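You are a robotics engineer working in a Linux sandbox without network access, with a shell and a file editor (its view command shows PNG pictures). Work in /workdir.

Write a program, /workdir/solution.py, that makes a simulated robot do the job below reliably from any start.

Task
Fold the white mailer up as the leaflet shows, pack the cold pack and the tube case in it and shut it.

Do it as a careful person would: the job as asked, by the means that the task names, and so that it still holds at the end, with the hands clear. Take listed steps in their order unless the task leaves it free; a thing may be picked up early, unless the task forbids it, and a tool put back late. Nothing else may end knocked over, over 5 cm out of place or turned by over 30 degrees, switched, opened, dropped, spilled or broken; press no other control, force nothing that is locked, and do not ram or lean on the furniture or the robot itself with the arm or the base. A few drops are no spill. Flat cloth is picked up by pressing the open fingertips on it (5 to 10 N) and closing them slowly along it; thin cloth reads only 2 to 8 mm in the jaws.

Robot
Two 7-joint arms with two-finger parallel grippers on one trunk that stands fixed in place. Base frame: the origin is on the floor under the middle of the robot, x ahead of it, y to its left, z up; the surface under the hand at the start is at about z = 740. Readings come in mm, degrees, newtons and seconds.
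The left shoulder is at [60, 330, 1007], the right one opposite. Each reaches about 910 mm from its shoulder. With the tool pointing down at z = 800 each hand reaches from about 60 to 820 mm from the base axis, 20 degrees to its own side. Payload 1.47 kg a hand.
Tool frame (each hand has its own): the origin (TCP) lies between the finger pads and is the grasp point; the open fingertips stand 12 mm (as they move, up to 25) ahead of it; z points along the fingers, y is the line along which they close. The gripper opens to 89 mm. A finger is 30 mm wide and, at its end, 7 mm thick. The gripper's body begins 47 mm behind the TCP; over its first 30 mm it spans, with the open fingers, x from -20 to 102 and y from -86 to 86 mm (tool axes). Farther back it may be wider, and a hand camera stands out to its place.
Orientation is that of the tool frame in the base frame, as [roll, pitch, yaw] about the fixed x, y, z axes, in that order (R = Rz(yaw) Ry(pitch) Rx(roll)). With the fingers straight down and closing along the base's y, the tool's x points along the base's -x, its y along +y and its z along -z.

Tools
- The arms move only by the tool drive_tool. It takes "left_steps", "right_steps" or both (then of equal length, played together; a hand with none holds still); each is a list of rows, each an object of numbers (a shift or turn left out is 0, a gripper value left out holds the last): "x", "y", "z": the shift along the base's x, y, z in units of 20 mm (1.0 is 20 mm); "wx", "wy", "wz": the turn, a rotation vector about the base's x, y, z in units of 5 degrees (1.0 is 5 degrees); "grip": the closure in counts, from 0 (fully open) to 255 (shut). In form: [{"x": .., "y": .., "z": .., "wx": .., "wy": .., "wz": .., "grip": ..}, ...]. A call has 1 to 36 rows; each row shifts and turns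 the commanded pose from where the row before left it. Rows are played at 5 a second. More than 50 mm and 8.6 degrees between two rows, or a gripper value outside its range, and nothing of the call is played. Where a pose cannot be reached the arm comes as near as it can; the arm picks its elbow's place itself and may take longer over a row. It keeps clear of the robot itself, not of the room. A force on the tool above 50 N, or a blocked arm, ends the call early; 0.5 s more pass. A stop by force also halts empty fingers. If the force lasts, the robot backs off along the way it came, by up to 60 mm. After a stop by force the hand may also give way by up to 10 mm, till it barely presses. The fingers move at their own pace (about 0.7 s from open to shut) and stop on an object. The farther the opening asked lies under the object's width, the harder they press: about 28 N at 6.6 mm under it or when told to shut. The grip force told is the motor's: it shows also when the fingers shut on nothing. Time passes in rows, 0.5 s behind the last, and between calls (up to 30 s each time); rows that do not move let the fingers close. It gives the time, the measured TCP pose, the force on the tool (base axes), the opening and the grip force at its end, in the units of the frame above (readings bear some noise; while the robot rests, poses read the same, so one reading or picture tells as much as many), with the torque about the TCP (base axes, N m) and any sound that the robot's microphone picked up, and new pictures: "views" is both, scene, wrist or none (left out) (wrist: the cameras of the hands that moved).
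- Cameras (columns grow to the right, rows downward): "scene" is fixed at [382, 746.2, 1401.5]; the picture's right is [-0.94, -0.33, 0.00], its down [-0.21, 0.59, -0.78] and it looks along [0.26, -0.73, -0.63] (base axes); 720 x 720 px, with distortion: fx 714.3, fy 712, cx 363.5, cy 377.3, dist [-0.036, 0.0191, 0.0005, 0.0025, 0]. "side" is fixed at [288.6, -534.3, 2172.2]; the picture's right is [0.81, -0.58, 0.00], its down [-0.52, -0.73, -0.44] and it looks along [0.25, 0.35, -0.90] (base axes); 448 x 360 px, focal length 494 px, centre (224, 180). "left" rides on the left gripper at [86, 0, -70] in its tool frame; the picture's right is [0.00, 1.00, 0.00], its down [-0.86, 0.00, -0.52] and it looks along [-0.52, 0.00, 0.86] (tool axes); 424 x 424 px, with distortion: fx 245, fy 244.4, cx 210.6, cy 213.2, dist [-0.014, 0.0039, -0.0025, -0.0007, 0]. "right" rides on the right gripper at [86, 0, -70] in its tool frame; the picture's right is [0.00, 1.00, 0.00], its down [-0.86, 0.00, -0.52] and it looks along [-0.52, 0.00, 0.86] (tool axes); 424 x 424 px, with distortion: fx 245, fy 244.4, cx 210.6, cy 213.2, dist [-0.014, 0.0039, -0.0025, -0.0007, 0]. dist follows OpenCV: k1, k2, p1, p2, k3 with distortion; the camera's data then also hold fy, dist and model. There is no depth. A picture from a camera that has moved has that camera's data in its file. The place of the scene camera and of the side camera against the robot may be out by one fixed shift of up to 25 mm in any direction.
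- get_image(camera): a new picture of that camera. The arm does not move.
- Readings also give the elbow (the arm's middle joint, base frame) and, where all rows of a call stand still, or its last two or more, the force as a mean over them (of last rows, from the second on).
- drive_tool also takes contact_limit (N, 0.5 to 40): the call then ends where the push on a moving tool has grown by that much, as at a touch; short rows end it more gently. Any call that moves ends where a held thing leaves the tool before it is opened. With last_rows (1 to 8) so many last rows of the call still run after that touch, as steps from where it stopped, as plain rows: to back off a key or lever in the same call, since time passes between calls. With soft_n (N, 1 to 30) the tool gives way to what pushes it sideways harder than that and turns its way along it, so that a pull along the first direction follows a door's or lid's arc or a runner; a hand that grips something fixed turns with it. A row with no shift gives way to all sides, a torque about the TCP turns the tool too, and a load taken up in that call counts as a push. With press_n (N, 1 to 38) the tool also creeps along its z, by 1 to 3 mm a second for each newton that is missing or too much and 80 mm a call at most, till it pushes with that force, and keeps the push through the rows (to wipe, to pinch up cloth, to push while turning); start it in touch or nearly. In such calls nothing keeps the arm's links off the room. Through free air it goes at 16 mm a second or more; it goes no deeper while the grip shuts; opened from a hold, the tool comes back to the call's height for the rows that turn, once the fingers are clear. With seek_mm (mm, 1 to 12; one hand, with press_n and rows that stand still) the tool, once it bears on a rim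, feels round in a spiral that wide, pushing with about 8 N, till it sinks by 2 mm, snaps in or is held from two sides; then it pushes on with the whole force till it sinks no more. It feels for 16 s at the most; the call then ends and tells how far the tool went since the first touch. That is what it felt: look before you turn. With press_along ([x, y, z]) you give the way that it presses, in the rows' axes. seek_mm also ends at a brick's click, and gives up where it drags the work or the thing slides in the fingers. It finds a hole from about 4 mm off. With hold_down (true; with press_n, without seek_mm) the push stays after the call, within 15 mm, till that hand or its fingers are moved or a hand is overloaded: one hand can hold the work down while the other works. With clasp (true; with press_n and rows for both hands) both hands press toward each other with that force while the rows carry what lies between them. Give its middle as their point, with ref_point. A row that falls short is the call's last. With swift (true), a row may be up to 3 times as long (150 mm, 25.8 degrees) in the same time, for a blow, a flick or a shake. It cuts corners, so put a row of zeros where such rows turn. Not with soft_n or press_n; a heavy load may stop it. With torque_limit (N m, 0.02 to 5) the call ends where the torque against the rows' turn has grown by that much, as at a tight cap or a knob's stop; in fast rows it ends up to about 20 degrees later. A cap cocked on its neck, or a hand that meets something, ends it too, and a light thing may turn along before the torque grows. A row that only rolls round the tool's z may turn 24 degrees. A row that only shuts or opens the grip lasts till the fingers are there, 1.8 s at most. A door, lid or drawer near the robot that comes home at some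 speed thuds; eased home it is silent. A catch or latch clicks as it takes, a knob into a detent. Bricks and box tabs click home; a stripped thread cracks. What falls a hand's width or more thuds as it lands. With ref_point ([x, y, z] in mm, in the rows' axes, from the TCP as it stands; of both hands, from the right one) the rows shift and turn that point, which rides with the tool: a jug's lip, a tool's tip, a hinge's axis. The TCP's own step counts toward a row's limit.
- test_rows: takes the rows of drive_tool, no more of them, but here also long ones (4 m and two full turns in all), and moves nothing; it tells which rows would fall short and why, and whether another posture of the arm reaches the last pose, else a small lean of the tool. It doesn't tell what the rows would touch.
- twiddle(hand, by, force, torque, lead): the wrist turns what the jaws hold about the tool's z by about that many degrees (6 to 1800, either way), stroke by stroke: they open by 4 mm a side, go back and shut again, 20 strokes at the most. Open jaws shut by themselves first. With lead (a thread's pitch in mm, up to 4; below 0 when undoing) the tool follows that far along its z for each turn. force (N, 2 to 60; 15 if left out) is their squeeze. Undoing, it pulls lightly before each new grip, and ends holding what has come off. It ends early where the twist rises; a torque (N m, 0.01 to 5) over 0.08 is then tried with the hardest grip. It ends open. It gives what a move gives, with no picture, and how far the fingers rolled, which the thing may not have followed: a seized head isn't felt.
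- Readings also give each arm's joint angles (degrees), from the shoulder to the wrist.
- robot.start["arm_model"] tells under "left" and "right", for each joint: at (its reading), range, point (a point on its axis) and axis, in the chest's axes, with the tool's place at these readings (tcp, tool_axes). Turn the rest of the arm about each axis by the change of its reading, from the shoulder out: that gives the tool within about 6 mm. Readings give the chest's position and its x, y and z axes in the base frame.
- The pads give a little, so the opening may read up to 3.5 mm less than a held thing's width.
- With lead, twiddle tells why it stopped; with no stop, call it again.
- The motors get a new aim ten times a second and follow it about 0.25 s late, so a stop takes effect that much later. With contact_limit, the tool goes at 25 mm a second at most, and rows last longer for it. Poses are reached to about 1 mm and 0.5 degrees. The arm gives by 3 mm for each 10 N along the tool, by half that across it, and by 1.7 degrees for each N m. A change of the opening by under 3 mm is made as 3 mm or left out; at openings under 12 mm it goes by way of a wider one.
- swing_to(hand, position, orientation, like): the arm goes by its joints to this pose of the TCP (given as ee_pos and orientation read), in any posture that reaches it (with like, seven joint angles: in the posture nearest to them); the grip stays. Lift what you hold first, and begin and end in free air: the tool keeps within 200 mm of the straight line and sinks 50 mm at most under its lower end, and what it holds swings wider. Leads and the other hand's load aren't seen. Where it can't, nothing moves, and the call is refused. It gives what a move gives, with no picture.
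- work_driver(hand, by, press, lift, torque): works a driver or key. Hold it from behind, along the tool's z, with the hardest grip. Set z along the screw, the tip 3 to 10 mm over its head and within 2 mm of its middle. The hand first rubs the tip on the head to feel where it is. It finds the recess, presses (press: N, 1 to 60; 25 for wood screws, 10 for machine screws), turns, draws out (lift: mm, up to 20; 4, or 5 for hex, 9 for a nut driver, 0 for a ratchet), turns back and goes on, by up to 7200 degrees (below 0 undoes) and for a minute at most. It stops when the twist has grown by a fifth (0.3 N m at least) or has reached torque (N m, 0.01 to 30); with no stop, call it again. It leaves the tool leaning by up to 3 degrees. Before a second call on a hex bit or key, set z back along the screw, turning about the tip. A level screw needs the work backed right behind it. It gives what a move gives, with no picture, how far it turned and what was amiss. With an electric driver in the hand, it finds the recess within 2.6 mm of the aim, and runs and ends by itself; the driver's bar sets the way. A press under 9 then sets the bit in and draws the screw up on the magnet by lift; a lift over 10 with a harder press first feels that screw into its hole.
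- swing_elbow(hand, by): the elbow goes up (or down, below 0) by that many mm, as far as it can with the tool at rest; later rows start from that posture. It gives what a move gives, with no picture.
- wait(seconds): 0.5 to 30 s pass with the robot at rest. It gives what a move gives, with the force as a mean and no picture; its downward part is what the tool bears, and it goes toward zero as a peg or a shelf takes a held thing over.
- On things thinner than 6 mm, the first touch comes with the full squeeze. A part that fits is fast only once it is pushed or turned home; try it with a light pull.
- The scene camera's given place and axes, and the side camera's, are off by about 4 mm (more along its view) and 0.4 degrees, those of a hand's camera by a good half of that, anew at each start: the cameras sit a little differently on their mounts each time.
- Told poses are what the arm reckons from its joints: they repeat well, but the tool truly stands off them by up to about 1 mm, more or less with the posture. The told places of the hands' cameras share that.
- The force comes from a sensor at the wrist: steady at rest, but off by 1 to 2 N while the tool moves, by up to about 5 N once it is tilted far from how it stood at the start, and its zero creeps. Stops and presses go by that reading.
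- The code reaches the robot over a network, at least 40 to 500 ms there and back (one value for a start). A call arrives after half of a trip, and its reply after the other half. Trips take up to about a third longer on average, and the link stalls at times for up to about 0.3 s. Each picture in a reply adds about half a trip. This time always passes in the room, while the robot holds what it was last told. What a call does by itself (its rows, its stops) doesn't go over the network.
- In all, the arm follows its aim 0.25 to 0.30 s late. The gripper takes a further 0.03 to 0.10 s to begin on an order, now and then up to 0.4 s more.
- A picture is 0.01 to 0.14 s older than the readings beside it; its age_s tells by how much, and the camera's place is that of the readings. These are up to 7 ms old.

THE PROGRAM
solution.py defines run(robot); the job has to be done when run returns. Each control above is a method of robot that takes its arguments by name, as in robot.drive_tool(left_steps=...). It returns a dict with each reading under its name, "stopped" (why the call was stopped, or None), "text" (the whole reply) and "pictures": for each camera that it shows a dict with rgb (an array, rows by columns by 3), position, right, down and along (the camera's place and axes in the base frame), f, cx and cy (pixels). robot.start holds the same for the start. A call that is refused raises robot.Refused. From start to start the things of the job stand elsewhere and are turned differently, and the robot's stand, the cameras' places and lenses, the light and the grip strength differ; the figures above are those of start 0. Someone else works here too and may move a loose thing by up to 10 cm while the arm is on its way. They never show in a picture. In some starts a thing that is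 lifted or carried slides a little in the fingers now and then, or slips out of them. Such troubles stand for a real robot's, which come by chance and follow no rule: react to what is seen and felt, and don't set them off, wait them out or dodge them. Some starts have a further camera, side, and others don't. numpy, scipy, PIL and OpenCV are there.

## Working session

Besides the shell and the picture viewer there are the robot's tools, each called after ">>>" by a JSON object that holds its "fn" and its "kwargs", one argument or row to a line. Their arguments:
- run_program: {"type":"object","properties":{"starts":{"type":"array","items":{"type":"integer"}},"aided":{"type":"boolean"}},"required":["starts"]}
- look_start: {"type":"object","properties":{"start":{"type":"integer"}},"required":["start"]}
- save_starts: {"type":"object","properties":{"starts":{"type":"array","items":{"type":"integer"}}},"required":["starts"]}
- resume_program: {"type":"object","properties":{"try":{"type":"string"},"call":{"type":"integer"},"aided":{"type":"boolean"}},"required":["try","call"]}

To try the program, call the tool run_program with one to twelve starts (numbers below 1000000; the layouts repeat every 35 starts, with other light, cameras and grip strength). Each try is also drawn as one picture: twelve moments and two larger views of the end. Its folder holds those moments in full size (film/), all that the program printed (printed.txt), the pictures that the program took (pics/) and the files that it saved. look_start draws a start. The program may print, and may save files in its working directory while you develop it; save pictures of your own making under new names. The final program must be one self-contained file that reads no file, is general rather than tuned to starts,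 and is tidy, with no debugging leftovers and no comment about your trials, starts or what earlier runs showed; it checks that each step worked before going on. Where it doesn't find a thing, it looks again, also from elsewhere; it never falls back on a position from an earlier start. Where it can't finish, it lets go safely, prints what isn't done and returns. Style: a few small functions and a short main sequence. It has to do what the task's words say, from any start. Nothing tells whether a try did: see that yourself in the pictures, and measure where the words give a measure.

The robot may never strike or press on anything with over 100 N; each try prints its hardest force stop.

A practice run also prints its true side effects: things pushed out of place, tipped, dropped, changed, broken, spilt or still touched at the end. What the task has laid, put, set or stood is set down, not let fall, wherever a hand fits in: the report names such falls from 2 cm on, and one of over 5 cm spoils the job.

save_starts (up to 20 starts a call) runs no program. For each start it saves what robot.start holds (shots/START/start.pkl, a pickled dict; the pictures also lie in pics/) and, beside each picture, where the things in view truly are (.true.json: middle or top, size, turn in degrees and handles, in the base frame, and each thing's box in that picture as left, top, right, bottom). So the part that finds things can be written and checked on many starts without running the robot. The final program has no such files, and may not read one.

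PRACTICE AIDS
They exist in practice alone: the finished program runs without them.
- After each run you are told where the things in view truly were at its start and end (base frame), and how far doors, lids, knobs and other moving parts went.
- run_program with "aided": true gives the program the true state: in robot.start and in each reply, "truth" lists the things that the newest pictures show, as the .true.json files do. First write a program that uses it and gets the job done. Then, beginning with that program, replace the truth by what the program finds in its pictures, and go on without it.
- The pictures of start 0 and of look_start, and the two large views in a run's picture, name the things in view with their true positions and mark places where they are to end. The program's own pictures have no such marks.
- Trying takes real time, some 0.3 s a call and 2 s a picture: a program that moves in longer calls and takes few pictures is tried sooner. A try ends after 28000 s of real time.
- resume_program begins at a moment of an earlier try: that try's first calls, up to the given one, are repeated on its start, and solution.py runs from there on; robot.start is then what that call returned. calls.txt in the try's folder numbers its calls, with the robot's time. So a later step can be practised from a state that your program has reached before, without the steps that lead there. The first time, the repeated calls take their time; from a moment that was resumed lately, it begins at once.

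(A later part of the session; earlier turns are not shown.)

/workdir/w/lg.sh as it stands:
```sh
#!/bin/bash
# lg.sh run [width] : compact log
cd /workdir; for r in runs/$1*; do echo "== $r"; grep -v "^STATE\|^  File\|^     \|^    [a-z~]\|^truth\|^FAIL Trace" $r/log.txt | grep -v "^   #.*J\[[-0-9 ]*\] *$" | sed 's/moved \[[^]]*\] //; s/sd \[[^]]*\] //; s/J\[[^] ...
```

```bash
cd /workdir && w/lg.sh 058
```

```text
== runs/058_start3
STEP 14 pack call 238 t 634.7
 fit #244 ok [500.3 0.3 91.1] err [-0.7 0.3 0.1] n 279 sh 0.000 FW=91/90 BW=89/89 LID=-30/-30 FLAP=51/49 LW=93/97 RW=93/91
 item cold pack None ([650.0, 353.0, 748.0], -65.0, 0)
 item cold pack [645.9 351. 118.4] ([650.0, 353.0, 748.0], -65.0, 0)
 item cold pack [648.7 356.6 115.5] ([650.0, 353.0, 748.0], -65.0, 0)
 in hand [ 0.4 -3.3 1.1] est [648.5 356.9 764.3] ([650.0, 353.0, 764.0], -65.0, 0)
 fit #258 ok [500.9 -0.2 90.6] err [-0.1 -0.2 -0.4] n 128 sh 0.001 FW=90/90 BW=89/89 LID=-30/-30 FLAP=52/49 LW=94/97 RW=93/91
 in hand [-0.3 -1.4 -0.1] est [606.6 91.6 762.7] ([608.0, 88.0, 764.0], -89.0, 1)
 #261 drive t677 l [505 0 776] F[0.4 1.1 0.4] w54.7 g27 stopped in row 11 (left hand): the force on the tool changed by as much as was asked; the commanded pose now lies on the row's line, as far alon
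 fit #267 ok [500.1 -0. 90.3] err [0.1 1. 0.3] n 278 sh 0.000 FW=90/90 BW=89/88 LID=-30/-33 FLAP=51/49 LW=93/97 RW=93/91
 item cold pack [505.9 -0.4 90.3] ([506.0, -4.0, 751.0], -90.0, 0)
STEP 15 pack call 270 t 694.2
 fit #273 ok [500.1 -0. 90.3] err [0.1 1. 0.3] n 280 sh 0.000 FW=90/90 BW=89 LID=-30/-30 FLAP=51/49 LW=93/97 RW=93/91
 item tube case None ([711.0, -303.0, 751.0], -125.0, 0)
 item tube case [ 709.5 -297.2 53.9] ([711.0, -303.0, 751.0], -125.0, 0)
 item tube case [ 709.5 -302.8 54.7] ([711.0, -303.0, 751.0], -125.0, 0)
 in hand [-0.2 -4.7 0.1] est [ 709.6 -302.7 766.9] ([709.0, -302.0, 767.0], -125.0, 0)
 fit #287 ok [500.6 0.5 90.6] err [0.6 1.5 0.6] n 131 sh 0.000 FW=90/90 BW=89/89 LID=-30/-30 FLAP=57/49 LW=93/97 RW=94/91
 in hand [ 0.1 -6.5 1.8] est [608.6 -89.7 768.8] ([609.0, -89.0, 766.0], -90.0, 0)
 #290 drive t726 r [504 0 797] F[ 0.3 -0.7 -0.2] w47.9 g27 stopped in row 7 (right hand): the force on the tool changed by as much as was asked; the commanded pose now lies on the row's line, as far a
 fit #296 ok [500. 0.1 90.3] err [0. 1.1 0.3] n 276 sh 0.000 FW=90/90 BW=89/89 LID=-30/-30 FLAP=51/49 LW=93/97 RW=93/91
 item tube case [503.2 3.2 90. ] ([504.0, 2.0, 771.0], -89.0, 0)
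STEP 16 shut_lid call 299 t 743.2
 fit #302 ok [499.7 0.3 90.5] err [-0.3 1.3 0.5] n 193 sh 0.001 FW=90/90 BW=89 LID=-27/-30 FLAP=58/49 LW=93/97 RW=92/91
 #311 drive t776 l [498 109 860] F[ 0.6 0.8 -0.4] w40.1 g0 stopped in row 3 (left hand): the held thing left the tool; the commanded pose is now the measured one
 fit #315 ok [503. -0.8 90.5] err [-0. 0.2 0.5] n 242 sh 0.003 FW=90 BW=90 LID=86/91 FLAP=90 LW=94/92 RW=94/90
```

```bash
cd /workdir; ls; ls w; wc w/sol.py
```

```text
pics
runs
shots
solution.py
start0
w
a.png
avg.npy
build.sh
cl.sh
dev.py
extra_pinch.py
extra_roll.py
geo.py
grip.py
kin.py
lg.sh
lib0.py
lib1.py
m.png
mont.py
o2.py
ortho1.py
sol.py
sol_v1.py
summ.py
t1.py
t2.py
t3.py
t4.py
t5.py
t6.py
t7.py
vf.py
vi.py
vis.py
 1195  6710 52330 w/sol.py
```

```bash
cd /workdir; sed -n 1,420p w/sol.py
```

```text
"""Folds the flat mailer, packs the cold pack and the tube case in it and shuts the lid.

Mailer axes: u along the long walls, v from the front wall to the lid, z up from the table.
A side is 1 for the left hand and -1 for the right; once the lid faces the robot, u * side is that hand's end.
Lengths are in mm, angles in degrees, forces in N.
"""
import contextlib
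import copy
import re
from typing import NamedTuple

import cv2
import numpy as np
from scipy.ndimage import distance_transform_edt, map_coordinates
from scipy.spatial.transform import Rotation

TABLE = 740.0
CARD = 3.0
TIP = 24.0
FULL_GAP = 88.8
SIDES = {1: 'left', -1: 'right'}
ITEMS = {'cold pack': (104, 55, 17), 'tube case': (125, 48, 22)}
ROUNDING = (3, 2.8, 4.5)
X, Y, Z = np.eye(3)


class Trouble(Exception):
    """A step did not turn out as it should."""


def require(condition, otherwise):
    if not condition:
        raise Trouble(otherwise)


# ---------------------------------------------------------------- geometry

def vec(*a):
    return np.array(a, float)


def sin(a):
    return np.sin(np.radians(a))


def cos(a):
    return np.cos(np.radians(a))


def wrap(a):
    return (a + 180) % 360 - 180


def turn(axis, angle):
    x, y, z = axis
    k = vec((0, -z, y), (z, 0, -x), (-y, x, 0))
    return np.eye(3) + sin(angle) * k + (1 - cos(angle)) * k @ k


def from_rotvec(w):
    return Rotation.from_rotvec(np.radians(w)).as_matrix()


def to_rotvec(R):
    return np.degrees(Rotation.from_matrix(R).as_rotvec())


def pointing(fingers, camera):
    return np.c_[camera, np.cross(fingers, camera), fingers]


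def tool(side, lean=0, ahead=0, camera=0):
    """Fingers down, the camera swung from ahead toward the hand's own side, the body leaned outward and ahead."""
    return turn(Y, ahead) @ turn(X, -side * lean) @ pointing(-Z, vec(cos(camera), side * sin(camera), 0))


class Frame:
    """A place and heading on the table."""

    def __init__(self, x, y, yaw):
        self.x, self.y, self.yaw = x, y, yaw
        self.origin, self.R = vec(x, y, TABLE), turn(Z, yaw)

    def __call__(self, u, v, z):
        return self.origin + self.along(u, v, z)

    def along(self, u, v, z=0):
        return self.R @ vec(u, v, z)

    def local(self, point):
        return (point - self.origin) @ self.R

    def tool(self, side, lean=0, ahead=0, camera=0):
        return turn(Z, self.yaw - 90) @ tool(side, lean, ahead, camera)

    def toward(self, other, steps):
        change = vec(other.x - self.x, other.y - self.y, wrap(other.yaw - self.yaw))
        return [Frame(*(vec(self.x, self.y, self.yaw) + change * f)) for f in np.linspace(0, 1, steps + 1)]


def blank_panels():
    """name -> (parent, point on its crease, outward direction, outline), as the blank lies flat."""
    def mirrored(points, su, sv=1):
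        return [(su * u, sv * v) for u, v in points]

    def strip(half, a, b):
        return [(-half, a), (half, a), (half, b), (-half, b)]

    flap = [(77, 221.5), (77, 260), (74, 268.5), (67.5, 275), (59, 278)]
    ear = [(90, 56.5), (138.7, 56.5), (138.7, 98), (115, 114), (90, 114)]
    wing = [(82, 119), (100, 124), (120, 140), (135, 162), (135, 197), (82, 215)]
    roll = (('outer wall', 93.2, 156.4, 55, 55), ('wall top', 156.4, 163.1, 51, 51),
            ('inner wall', 163.1, 223.3, 51, 48.5))
    panels = {
        'floor': (None, None, None, strip(93, -54, 54)),
        'front wall': ('floor', (0, -54), (0, -1), strip(90, -54, -116.5)),
        'back wall': ('floor', (0, 54), (0, 1), strip(90, 54, 116.8)),
        'lid': ('back wall', (0, 116.8), (0, 1), strip(82, 116.8, 221.5)),
        'flap': ('lid', (0, 221.5), (0, 1), flap + mirrored(flap, -1)),
    }
    for s, side in SIDES.items():
        panels[f'{side} front ear'] = 'front wall', (90 * s, 0), (s, 0), mirrored(ear, s, -1)
        panels[f'{side} back ear'] = 'back wall', (90 * s, 0), (s, 0), mirrored(ear, s)
        panels[f'{side} wing'] = 'lid', (82 * s, 0), (s, 0), mirrored(wing, s)
        parent = 'floor'
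        for part, a, b, wide, narrow in roll:
            outline = [(a, wide), (b, narrow), (b, -narrow), (a, -wide)]
            panels[f'{side} {part}'] = parent, (a * s, 0), (s, 0), mirrored(outline, s)
            parent = f'{side} {part}'
    return panels


PANELS = blank_panels()


def slabs(frame, angles):
    """The corners of both faces of every panel in the base frame, with the creases at these angles."""
    poses, corners = {}, []
    for name, (parent, crease, out, outline) in PANELS.items():
        R, t = poses.get(parent, (frame.R, frame(0, 0, CARD / 2)))
        if angles.get(name):
            Q, p = turn((out[1], -out[0], 0), angles[name]), vec(*crease, 0)
            R, t = R @ Q, t + R @ (p - Q @ p)
        poses[name] = R, t
        middle = np.array(outline) @ R[:, :2].T + t
        corners.append(np.r_[middle - R[:, 2] * CARD / 2, middle + R[:, 2] * CARD / 2])
    return corners


def block(middle, R, size):
    signs = [(a, b, c) for a in (-1, 1) for b in (-1, 1) for c in (-1, 1)]
    return middle + (np.array(signs) * size / 2) @ R.T


# ---------------------------------------------------------------- vision

CELL = 4
GRID = np.stack(np.meshgrid(np.arange(120, 1040, CELL), np.arange(-780, 820, CELL), [TABLE], indexing='ij'), -1)[:, :, 0]


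def paint(canvas, pixels):
    hull = cv2.convexHull(np.clip(pixels, -4000, 4000).astype(np.float32))
    cv2.fillConvexPoly(canvas, np.round(hull * 16).astype(np.int32), 1, shift=4)


def cells(points):
    """Column and row in GRID of points."""
    return ((points - GRID[0, 0]) / CELL)[..., 1::-1]


def balanced(rgb):
    """Brightness and the shares of red, green and blue, with the cast taken out by the green table's known colour."""
    def split(rgb):
        return rgb.mean(2), *(rgb.transpose(2, 0, 1) / (rgb.mean(2) + 10))

    rgb = cv2.GaussianBlur(np.asarray(rgb, np.float32), (0, 0), 0.7)
    light, r, g, b = split(rgb)
    tint = cv2.blur(g - (r + b) / 2, (5, 5)) * (light > 55)
    return split(rgb * vec(126, 152, 138) / np.median(rgb[tint > np.percentile(tint, 95) - 0.06], 0))


class Picture:
    """A hand camera's picture with its geometry and with how much each pixel looks like table, floor or card."""

    def __init__(self, camera, data, error):
        self.camera, self.error = camera, error
        self.position = np.array(data['position'], float)
        self.axes = np.array([data['right'], data['down'], data['along']], float)
        self.focal, self.centre = vec(data['f'], data.get('fy', data['f'])), vec(data['cx'], data['cy'])
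        self.dist = np.array(data.get('dist', np.zeros(5)), float)
        light, r, g, b = balanced(data['rgb'])
        gripper = (light < 42) | (np.arange(len(light))[:, None] > self.centre[1] + 0.62 * self.focal[1])
        self.table = np.clip((g - (r + b) / 2) / 0.135, 0, 1) * ~gripper
        self.ground = np.where(gripper, np.nan, np.maximum(self.table, np.clip((b - r - 0.1) / 0.2, 0, 1)))
        self.card = np.nan_to_num(1 - self.ground) * (light > 90) * (r - b < 0.25)
        self.colours = {'cold pack': (g - r > 0.3) & (b - g > 0.22) & ~gripper,
                        'tube case': (r - g > 0.35) & (g - b > 0.2) & ~gripper}

    def project(self, points):
        """Pixels of points; error is how far the camera is off its told pose (shift and turn, own axes)."""
        p = ((points - self.position) @ self.axes.T - self.error[:3]) @ from_rotvec(self.error[3:])
        flat = p[..., :2] / np.maximum(p[..., 2:], 15)
        near = np.clip(flat, -1.1, 1.1)
        k1, k2, p1, p2, k3 = self.dist
        r = (near ** 2).sum(-1, keepdims=True)
        bent = flat * (1 + r * (k1 + r * (k2 + r * k3))) + 2 * near * (near @ vec(p2, p1))[..., None] + r * vec(p2, p1)
        return bent * self.focal + self.centre

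    def sample(self, layer, pixels, outside=0.0):
        return map_coordinates(layer.astype(np.float32), [pixels[..., 1], pixels[..., 0]], order=1, cval=outside)

    def from_above(self, layer, height=0):
        return self.sample(layer, self.project(GRID + Z * height))

    def cover(self, solids):
        mask = np.zeros(self.table.shape, np.uint8)
        for corners in solids:
            paint(mask, self.project(corners))
        return mask

    def silhouette(self, solids):
        """Points along the outline of convex solids, each as a share t of the way from corner i to corner j."""
        corners, first = np.concatenate(solids), np.cumsum([0] + [len(s) for s in solids])
        pixels = np.clip(self.project(corners), -4000, 4000).astype(np.float32)
        hulls = [cv2.convexHull(pixels[a:b], returnPoints=False)[:, 0] + a for a, b in zip(first, first[1:])]
        i, j = np.concatenate(hulls), np.concatenate([np.roll(hull, -1) for hull in hulls])
        counts = np.minimum(np.linalg.norm(pixels[j] - pixels[i], axis=1) // 4, 200).astype(int)
        t = np.concatenate([(np.arange(n) + 0.5) / max(n, 1) for n in counts])[:, None]
        i, j = np.repeat(i, counts), np.repeat(j, counts)
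        at, edge = self.project(corners[i] * (1 - t) + corners[j] * t), pixels[j] - pixels[i]
        normal = edge[:, ::-1] * (1, -1) / np.linalg.norm(edge, axis=1, keepdims=True)
        beyond = at[:, None] + vec(2, 4, 6)[:, None] * normal[:, None]
        free = self.sample(self.cover(solids), beyond, 1).sum(1) < 0.2
        return [a[free] for a in (i, j, t, at, normal)]

    def match(self, solids, reach):
        """Those silhouette points where the ground begins within reach pixels, and where it does."""
        i, j, t, at, normal = self.silhouette(solids)
        offsets = np.arange(-reach - 4, reach + 5)
        profiles = self.sample(self.ground, at[:, None] + offsets[:, None] * normal[:, None], np.nan)
        windows = np.lib.stride_tricks.sliding_window_view(profiles, 9, axis=1)
        step = np.nan_to_num(windows[..., 5:].mean(-1) - windows[..., :4].mean(-1))
        best = np.argmax(step - 0.3 * np.abs(offsets[4:-4]) / (reach + 1), axis=1)
        window = windows[np.arange(len(best)), best]
        low, high = window[:, :2].mean(1), window[:, -2:].mean(1)
        share = np.clip((window[:, 2:7] - low[:, None]) / np.maximum(high - low, 0.1)[:, None], 0, 1)
        found = at + normal * (offsets[4:-4][best] + 2.5 - share.sum(1))[:, None]
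        good = (high - low > 0.5) & (high > 0.7) & np.isfinite(found[:, 0])
        return [a[good] for a in (i, j, t, normal, found)]


def fit(model, guess, spread, pictures, reaches=(16, 12, 8, 4, 3)):
    """Adjusts guess till the silhouettes of the solids model(guess) lie on those in the pictures.

    Returns the values, their uncertainties and how many silhouette points agree with them.
    """
    guess, spread = np.array(guess, float), np.array(spread, float)
    values = guess.copy()

    def misses(values):
        corners = np.concatenate(model(values))
        return np.concatenate([((p.project(corners[i] * (1 - t) + corners[j] * t) - found) * normal).sum(1)
                               for p, (i, j, t, normal, found) in zip(pictures, matches)])

    for reach in reaches:
        solids = model(values)
        matches = [p.match(solids, reach) for p in pictures]
        miss, step = misses(values), np.zeros(len(values))
        J = np.stack([(misses(values + d) - miss) / 0.05 for d in np.eye(len(values)) * 0.05], 1)
        for scale in reach / vec(1, 2, 3, 3):
            weight = 0.25 / (1 + ((miss + J @ step) / scale) ** 2) ** 2
            H = J.T @ (J * weight[:, None]) + np.diag(spread ** -2)
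            step = np.linalg.solve(H, (guess - values) / spread ** 2 - J.T @ (weight * miss))
        values = values + step
    return values, np.sqrt(np.diag(np.linalg.inv(H))), int((np.abs(misses(values)) < 1.5).sum())


def bare_share(pictures, solids, apart_from=(), layer='table'):
    """How much of what these solids would hide is seen to be bare."""
    shown = []
    for p in pictures:
        inside = cv2.erode(p.cover(solids), np.ones((3, 3))) > cv2.dilate(p.cover(apart_from), np.ones((3, 3)))
        shown.append(getattr(p, layer)[inside] > 0.7)
    shown = np.concatenate(shown)
    return shown.sum() / max(shown.size, 30)


def search(pictures, near, angles, yaws):
    """The place and heading, anywhere on the table, that explains the card in the pictures best."""
    views = [(p.position, p.from_above(p.card - p.table)) for p in pictures]
    best_score, best = -np.inf, None
    for yaw in yaws:
        score, solids = 0, slabs(Frame(near.x, near.y, yaw), angles)
        for eye, view in views:
            shape = np.zeros((181, 181), np.float32)
            for corners in solids:
                shadow = eye + (corners - eye) * (TABLE - eye[2]) / (corners[:, 2:] - eye[2])
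                paint(shape, cells(shadow) - cells(near.origin) + 90)
            rim = cv2.dilate(shape, np.ones((15, 15))) - shape
            score = score + cv2.filter2D(view, -1, shape / shape.sum() - 0.7 * rim / rim.sum(),
                                         borderType=cv2.BORDER_CONSTANT)
        if score.max() > best_score:
            best_score, best = score.max(), Frame(*GRID[np.unravel_index(score.argmax(), score.shape)][:2], yaw)
    return best


def table_edge(pictures):
    """The x of the table's front edge."""
    table = np.max([p.from_above(p.table) for p in pictures], 0)
    table = table[:, np.abs(GRID[0, :, 1]) < 450]
    begins = np.argmax(cv2.blur(table, (1, 7)) > 0.8, 0)
    row = int(np.percentile(begins[begins > 8], 25))
    clear = table[row - 8:row + 3, np.abs(begins - row) <= 1]
    low, high = np.median(clear[:2]), np.median(clear[-2:])
    return GRID[row + 2, 0, 0] + CELL * (0.5 - np.median(np.clip((clear - low) / (high - low), 0, 1).sum(0)))


def fit_item(picture, name, placed, guess, spread):
    """Fits the item to the patch of its colour; placed(values) gives its middle and its axes."""
    def model(values):
        return [block(*placed(values), vec(*ITEMS[name]) - ROUNDING)]

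    near = cv2.dilate(picture.cover(model(guess)), np.ones((41, 41)))
    patch = cv2.morphologyEx(picture.colours[name] * near, cv2.MORPH_OPEN, np.ones((2, 2)), anchor=(0, 0))
    patch = picture.colours[name] * cv2.dilate(patch, np.ones((3, 3)))
    require(patch.sum() > 30, f'the {name} is not where it should be')
    mask = np.zeros(patch.shape, np.float32)
    paint(mask, np.argwhere(patch)[:, ::-1])
    picture = copy.copy(picture)
    picture.ground = picture.ground * 0 + 1 - cv2.GaussianBlur(mask, (0, 0), 0.7)
    return fit(model, guess, spread, [picture], (20, 12, 6, 4))[0]


def find_item(pictures, name, edge, level=0):
    """Where the item lies, level above the table, by the picture that shows most of it; None if none does."""
    length, width, height = ITEMS[name]
    seen = []
    for p in pictures:
        patch = (p.from_above(p.colours[name], level + height) > 0.3) & (GRID[..., 0] > edge - 30)
        patch = cv2.morphologyEx(patch.astype(np.uint8), cv2.MORPH_CLOSE, np.ones((5, 5)))
        for outline in cv2.findContours(patch, cv2.RETR_EXTERNAL, cv2.CHAIN_APPROX_NONE)[0]:
            (x, y), (a, b), yaw = cv2.minAreaRect(GRID[outline[:, 0, 1], outline[:, 0, 0], :2].astype(np.float32))
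            misfit = abs(max(a, b) - length) + abs(min(a, b) - width)
            if misfit < 70:
                seen.append((misfit, (x, y, yaw + 90 * (b > a)), p))
    if not seen:
        return None
    _, guess, picture = min(seen, key=lambda s: s[0])
    return Frame(*fit_item(picture, name, lambda v: (vec(v[0], v[1], TABLE + level + height / 2), turn(Z, v[2])),
                           guess, (8, 8, 6)))


# ---------------------------------------------------------------- motion

class Pose(NamedTuple):
    """Where the shut fingertips would be, the tool's axes, and the opening (None keeps it)."""
    tip: np.ndarray
    R: np.ndarray
    gap: float = None

    def moved(self, by):
        return self._replace(tip=self.tip + by)


def fingertips(point, R, gap):
    """The pose that has the middle between the fingertips at point; they draw back as they open."""
    return Pose(point + R[:, 2] * (54.7 - np.sqrt(55 ** 2 - (gap / 2 - 8.9) ** 2)), R, gap)


def resting(point, R):
    """The pose in which the lowest corner of the shut fingertips is level with point."""
    return Pose(point + Z * (15 * abs(R[2, 0]) + 7 * abs(R[2, 1])), R, 0)


class Link:
    """The robot, its latest readings and the count of the clicks it has heard."""

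    def __init__(self, robot):
        self.robot, self.readings, self.clicks = robot, dict(robot.start), 0

    def call(self, control, **arguments):
        try:
            reply = getattr(self.robot, control)(**arguments)
        except self.robot.Refused as refusal:
            raise Trouble(refusal) from refusal
        self.readings.update(reply)
        self.clicks += ' '.join(re.findall(r'heard:.*', reply['text'])).count('click')
        return reply


class Hand:
    def __init__(self, link, side):
        self.link, self.side, self.name = link, side, SIDES[side]
        self.shoulder = vec(60, 330 * side, TABLE)
        self.camera_error = np.zeros(6)
        self.resync()

    def read(self, what):
        return np.array(self.link.readings[f'{self.name}_{what}'], float)

    def grips(self, width):
        return max(width - 4, 1) < self.read('grip_width') < width + 2.5 and self.read('grasp_force') > 8

    def resync(self):
        """Takes the measured pose as the commanded one."""
        R = Rotation.from_euler('xyz', self.read('orientation'), degrees=True).as_matrix()
        self.aim = Pose(self.read('ee_pos') + R[:, 2] * TIP, R)

    def go(self, *poses, **options):
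        return drive({self: poses}, **options)

    def shift(self, by, **options):
        return self.go(self.aim.moved(by), **options)

    def set_gap(self, gap):
        self.go(self.aim._replace(gap=gap), rows=5)

    def bear_down(self, force):
        self.go(self.aim, rows=5, press_n=force, hold_down=True, press_along=[0, 0, -1])
```

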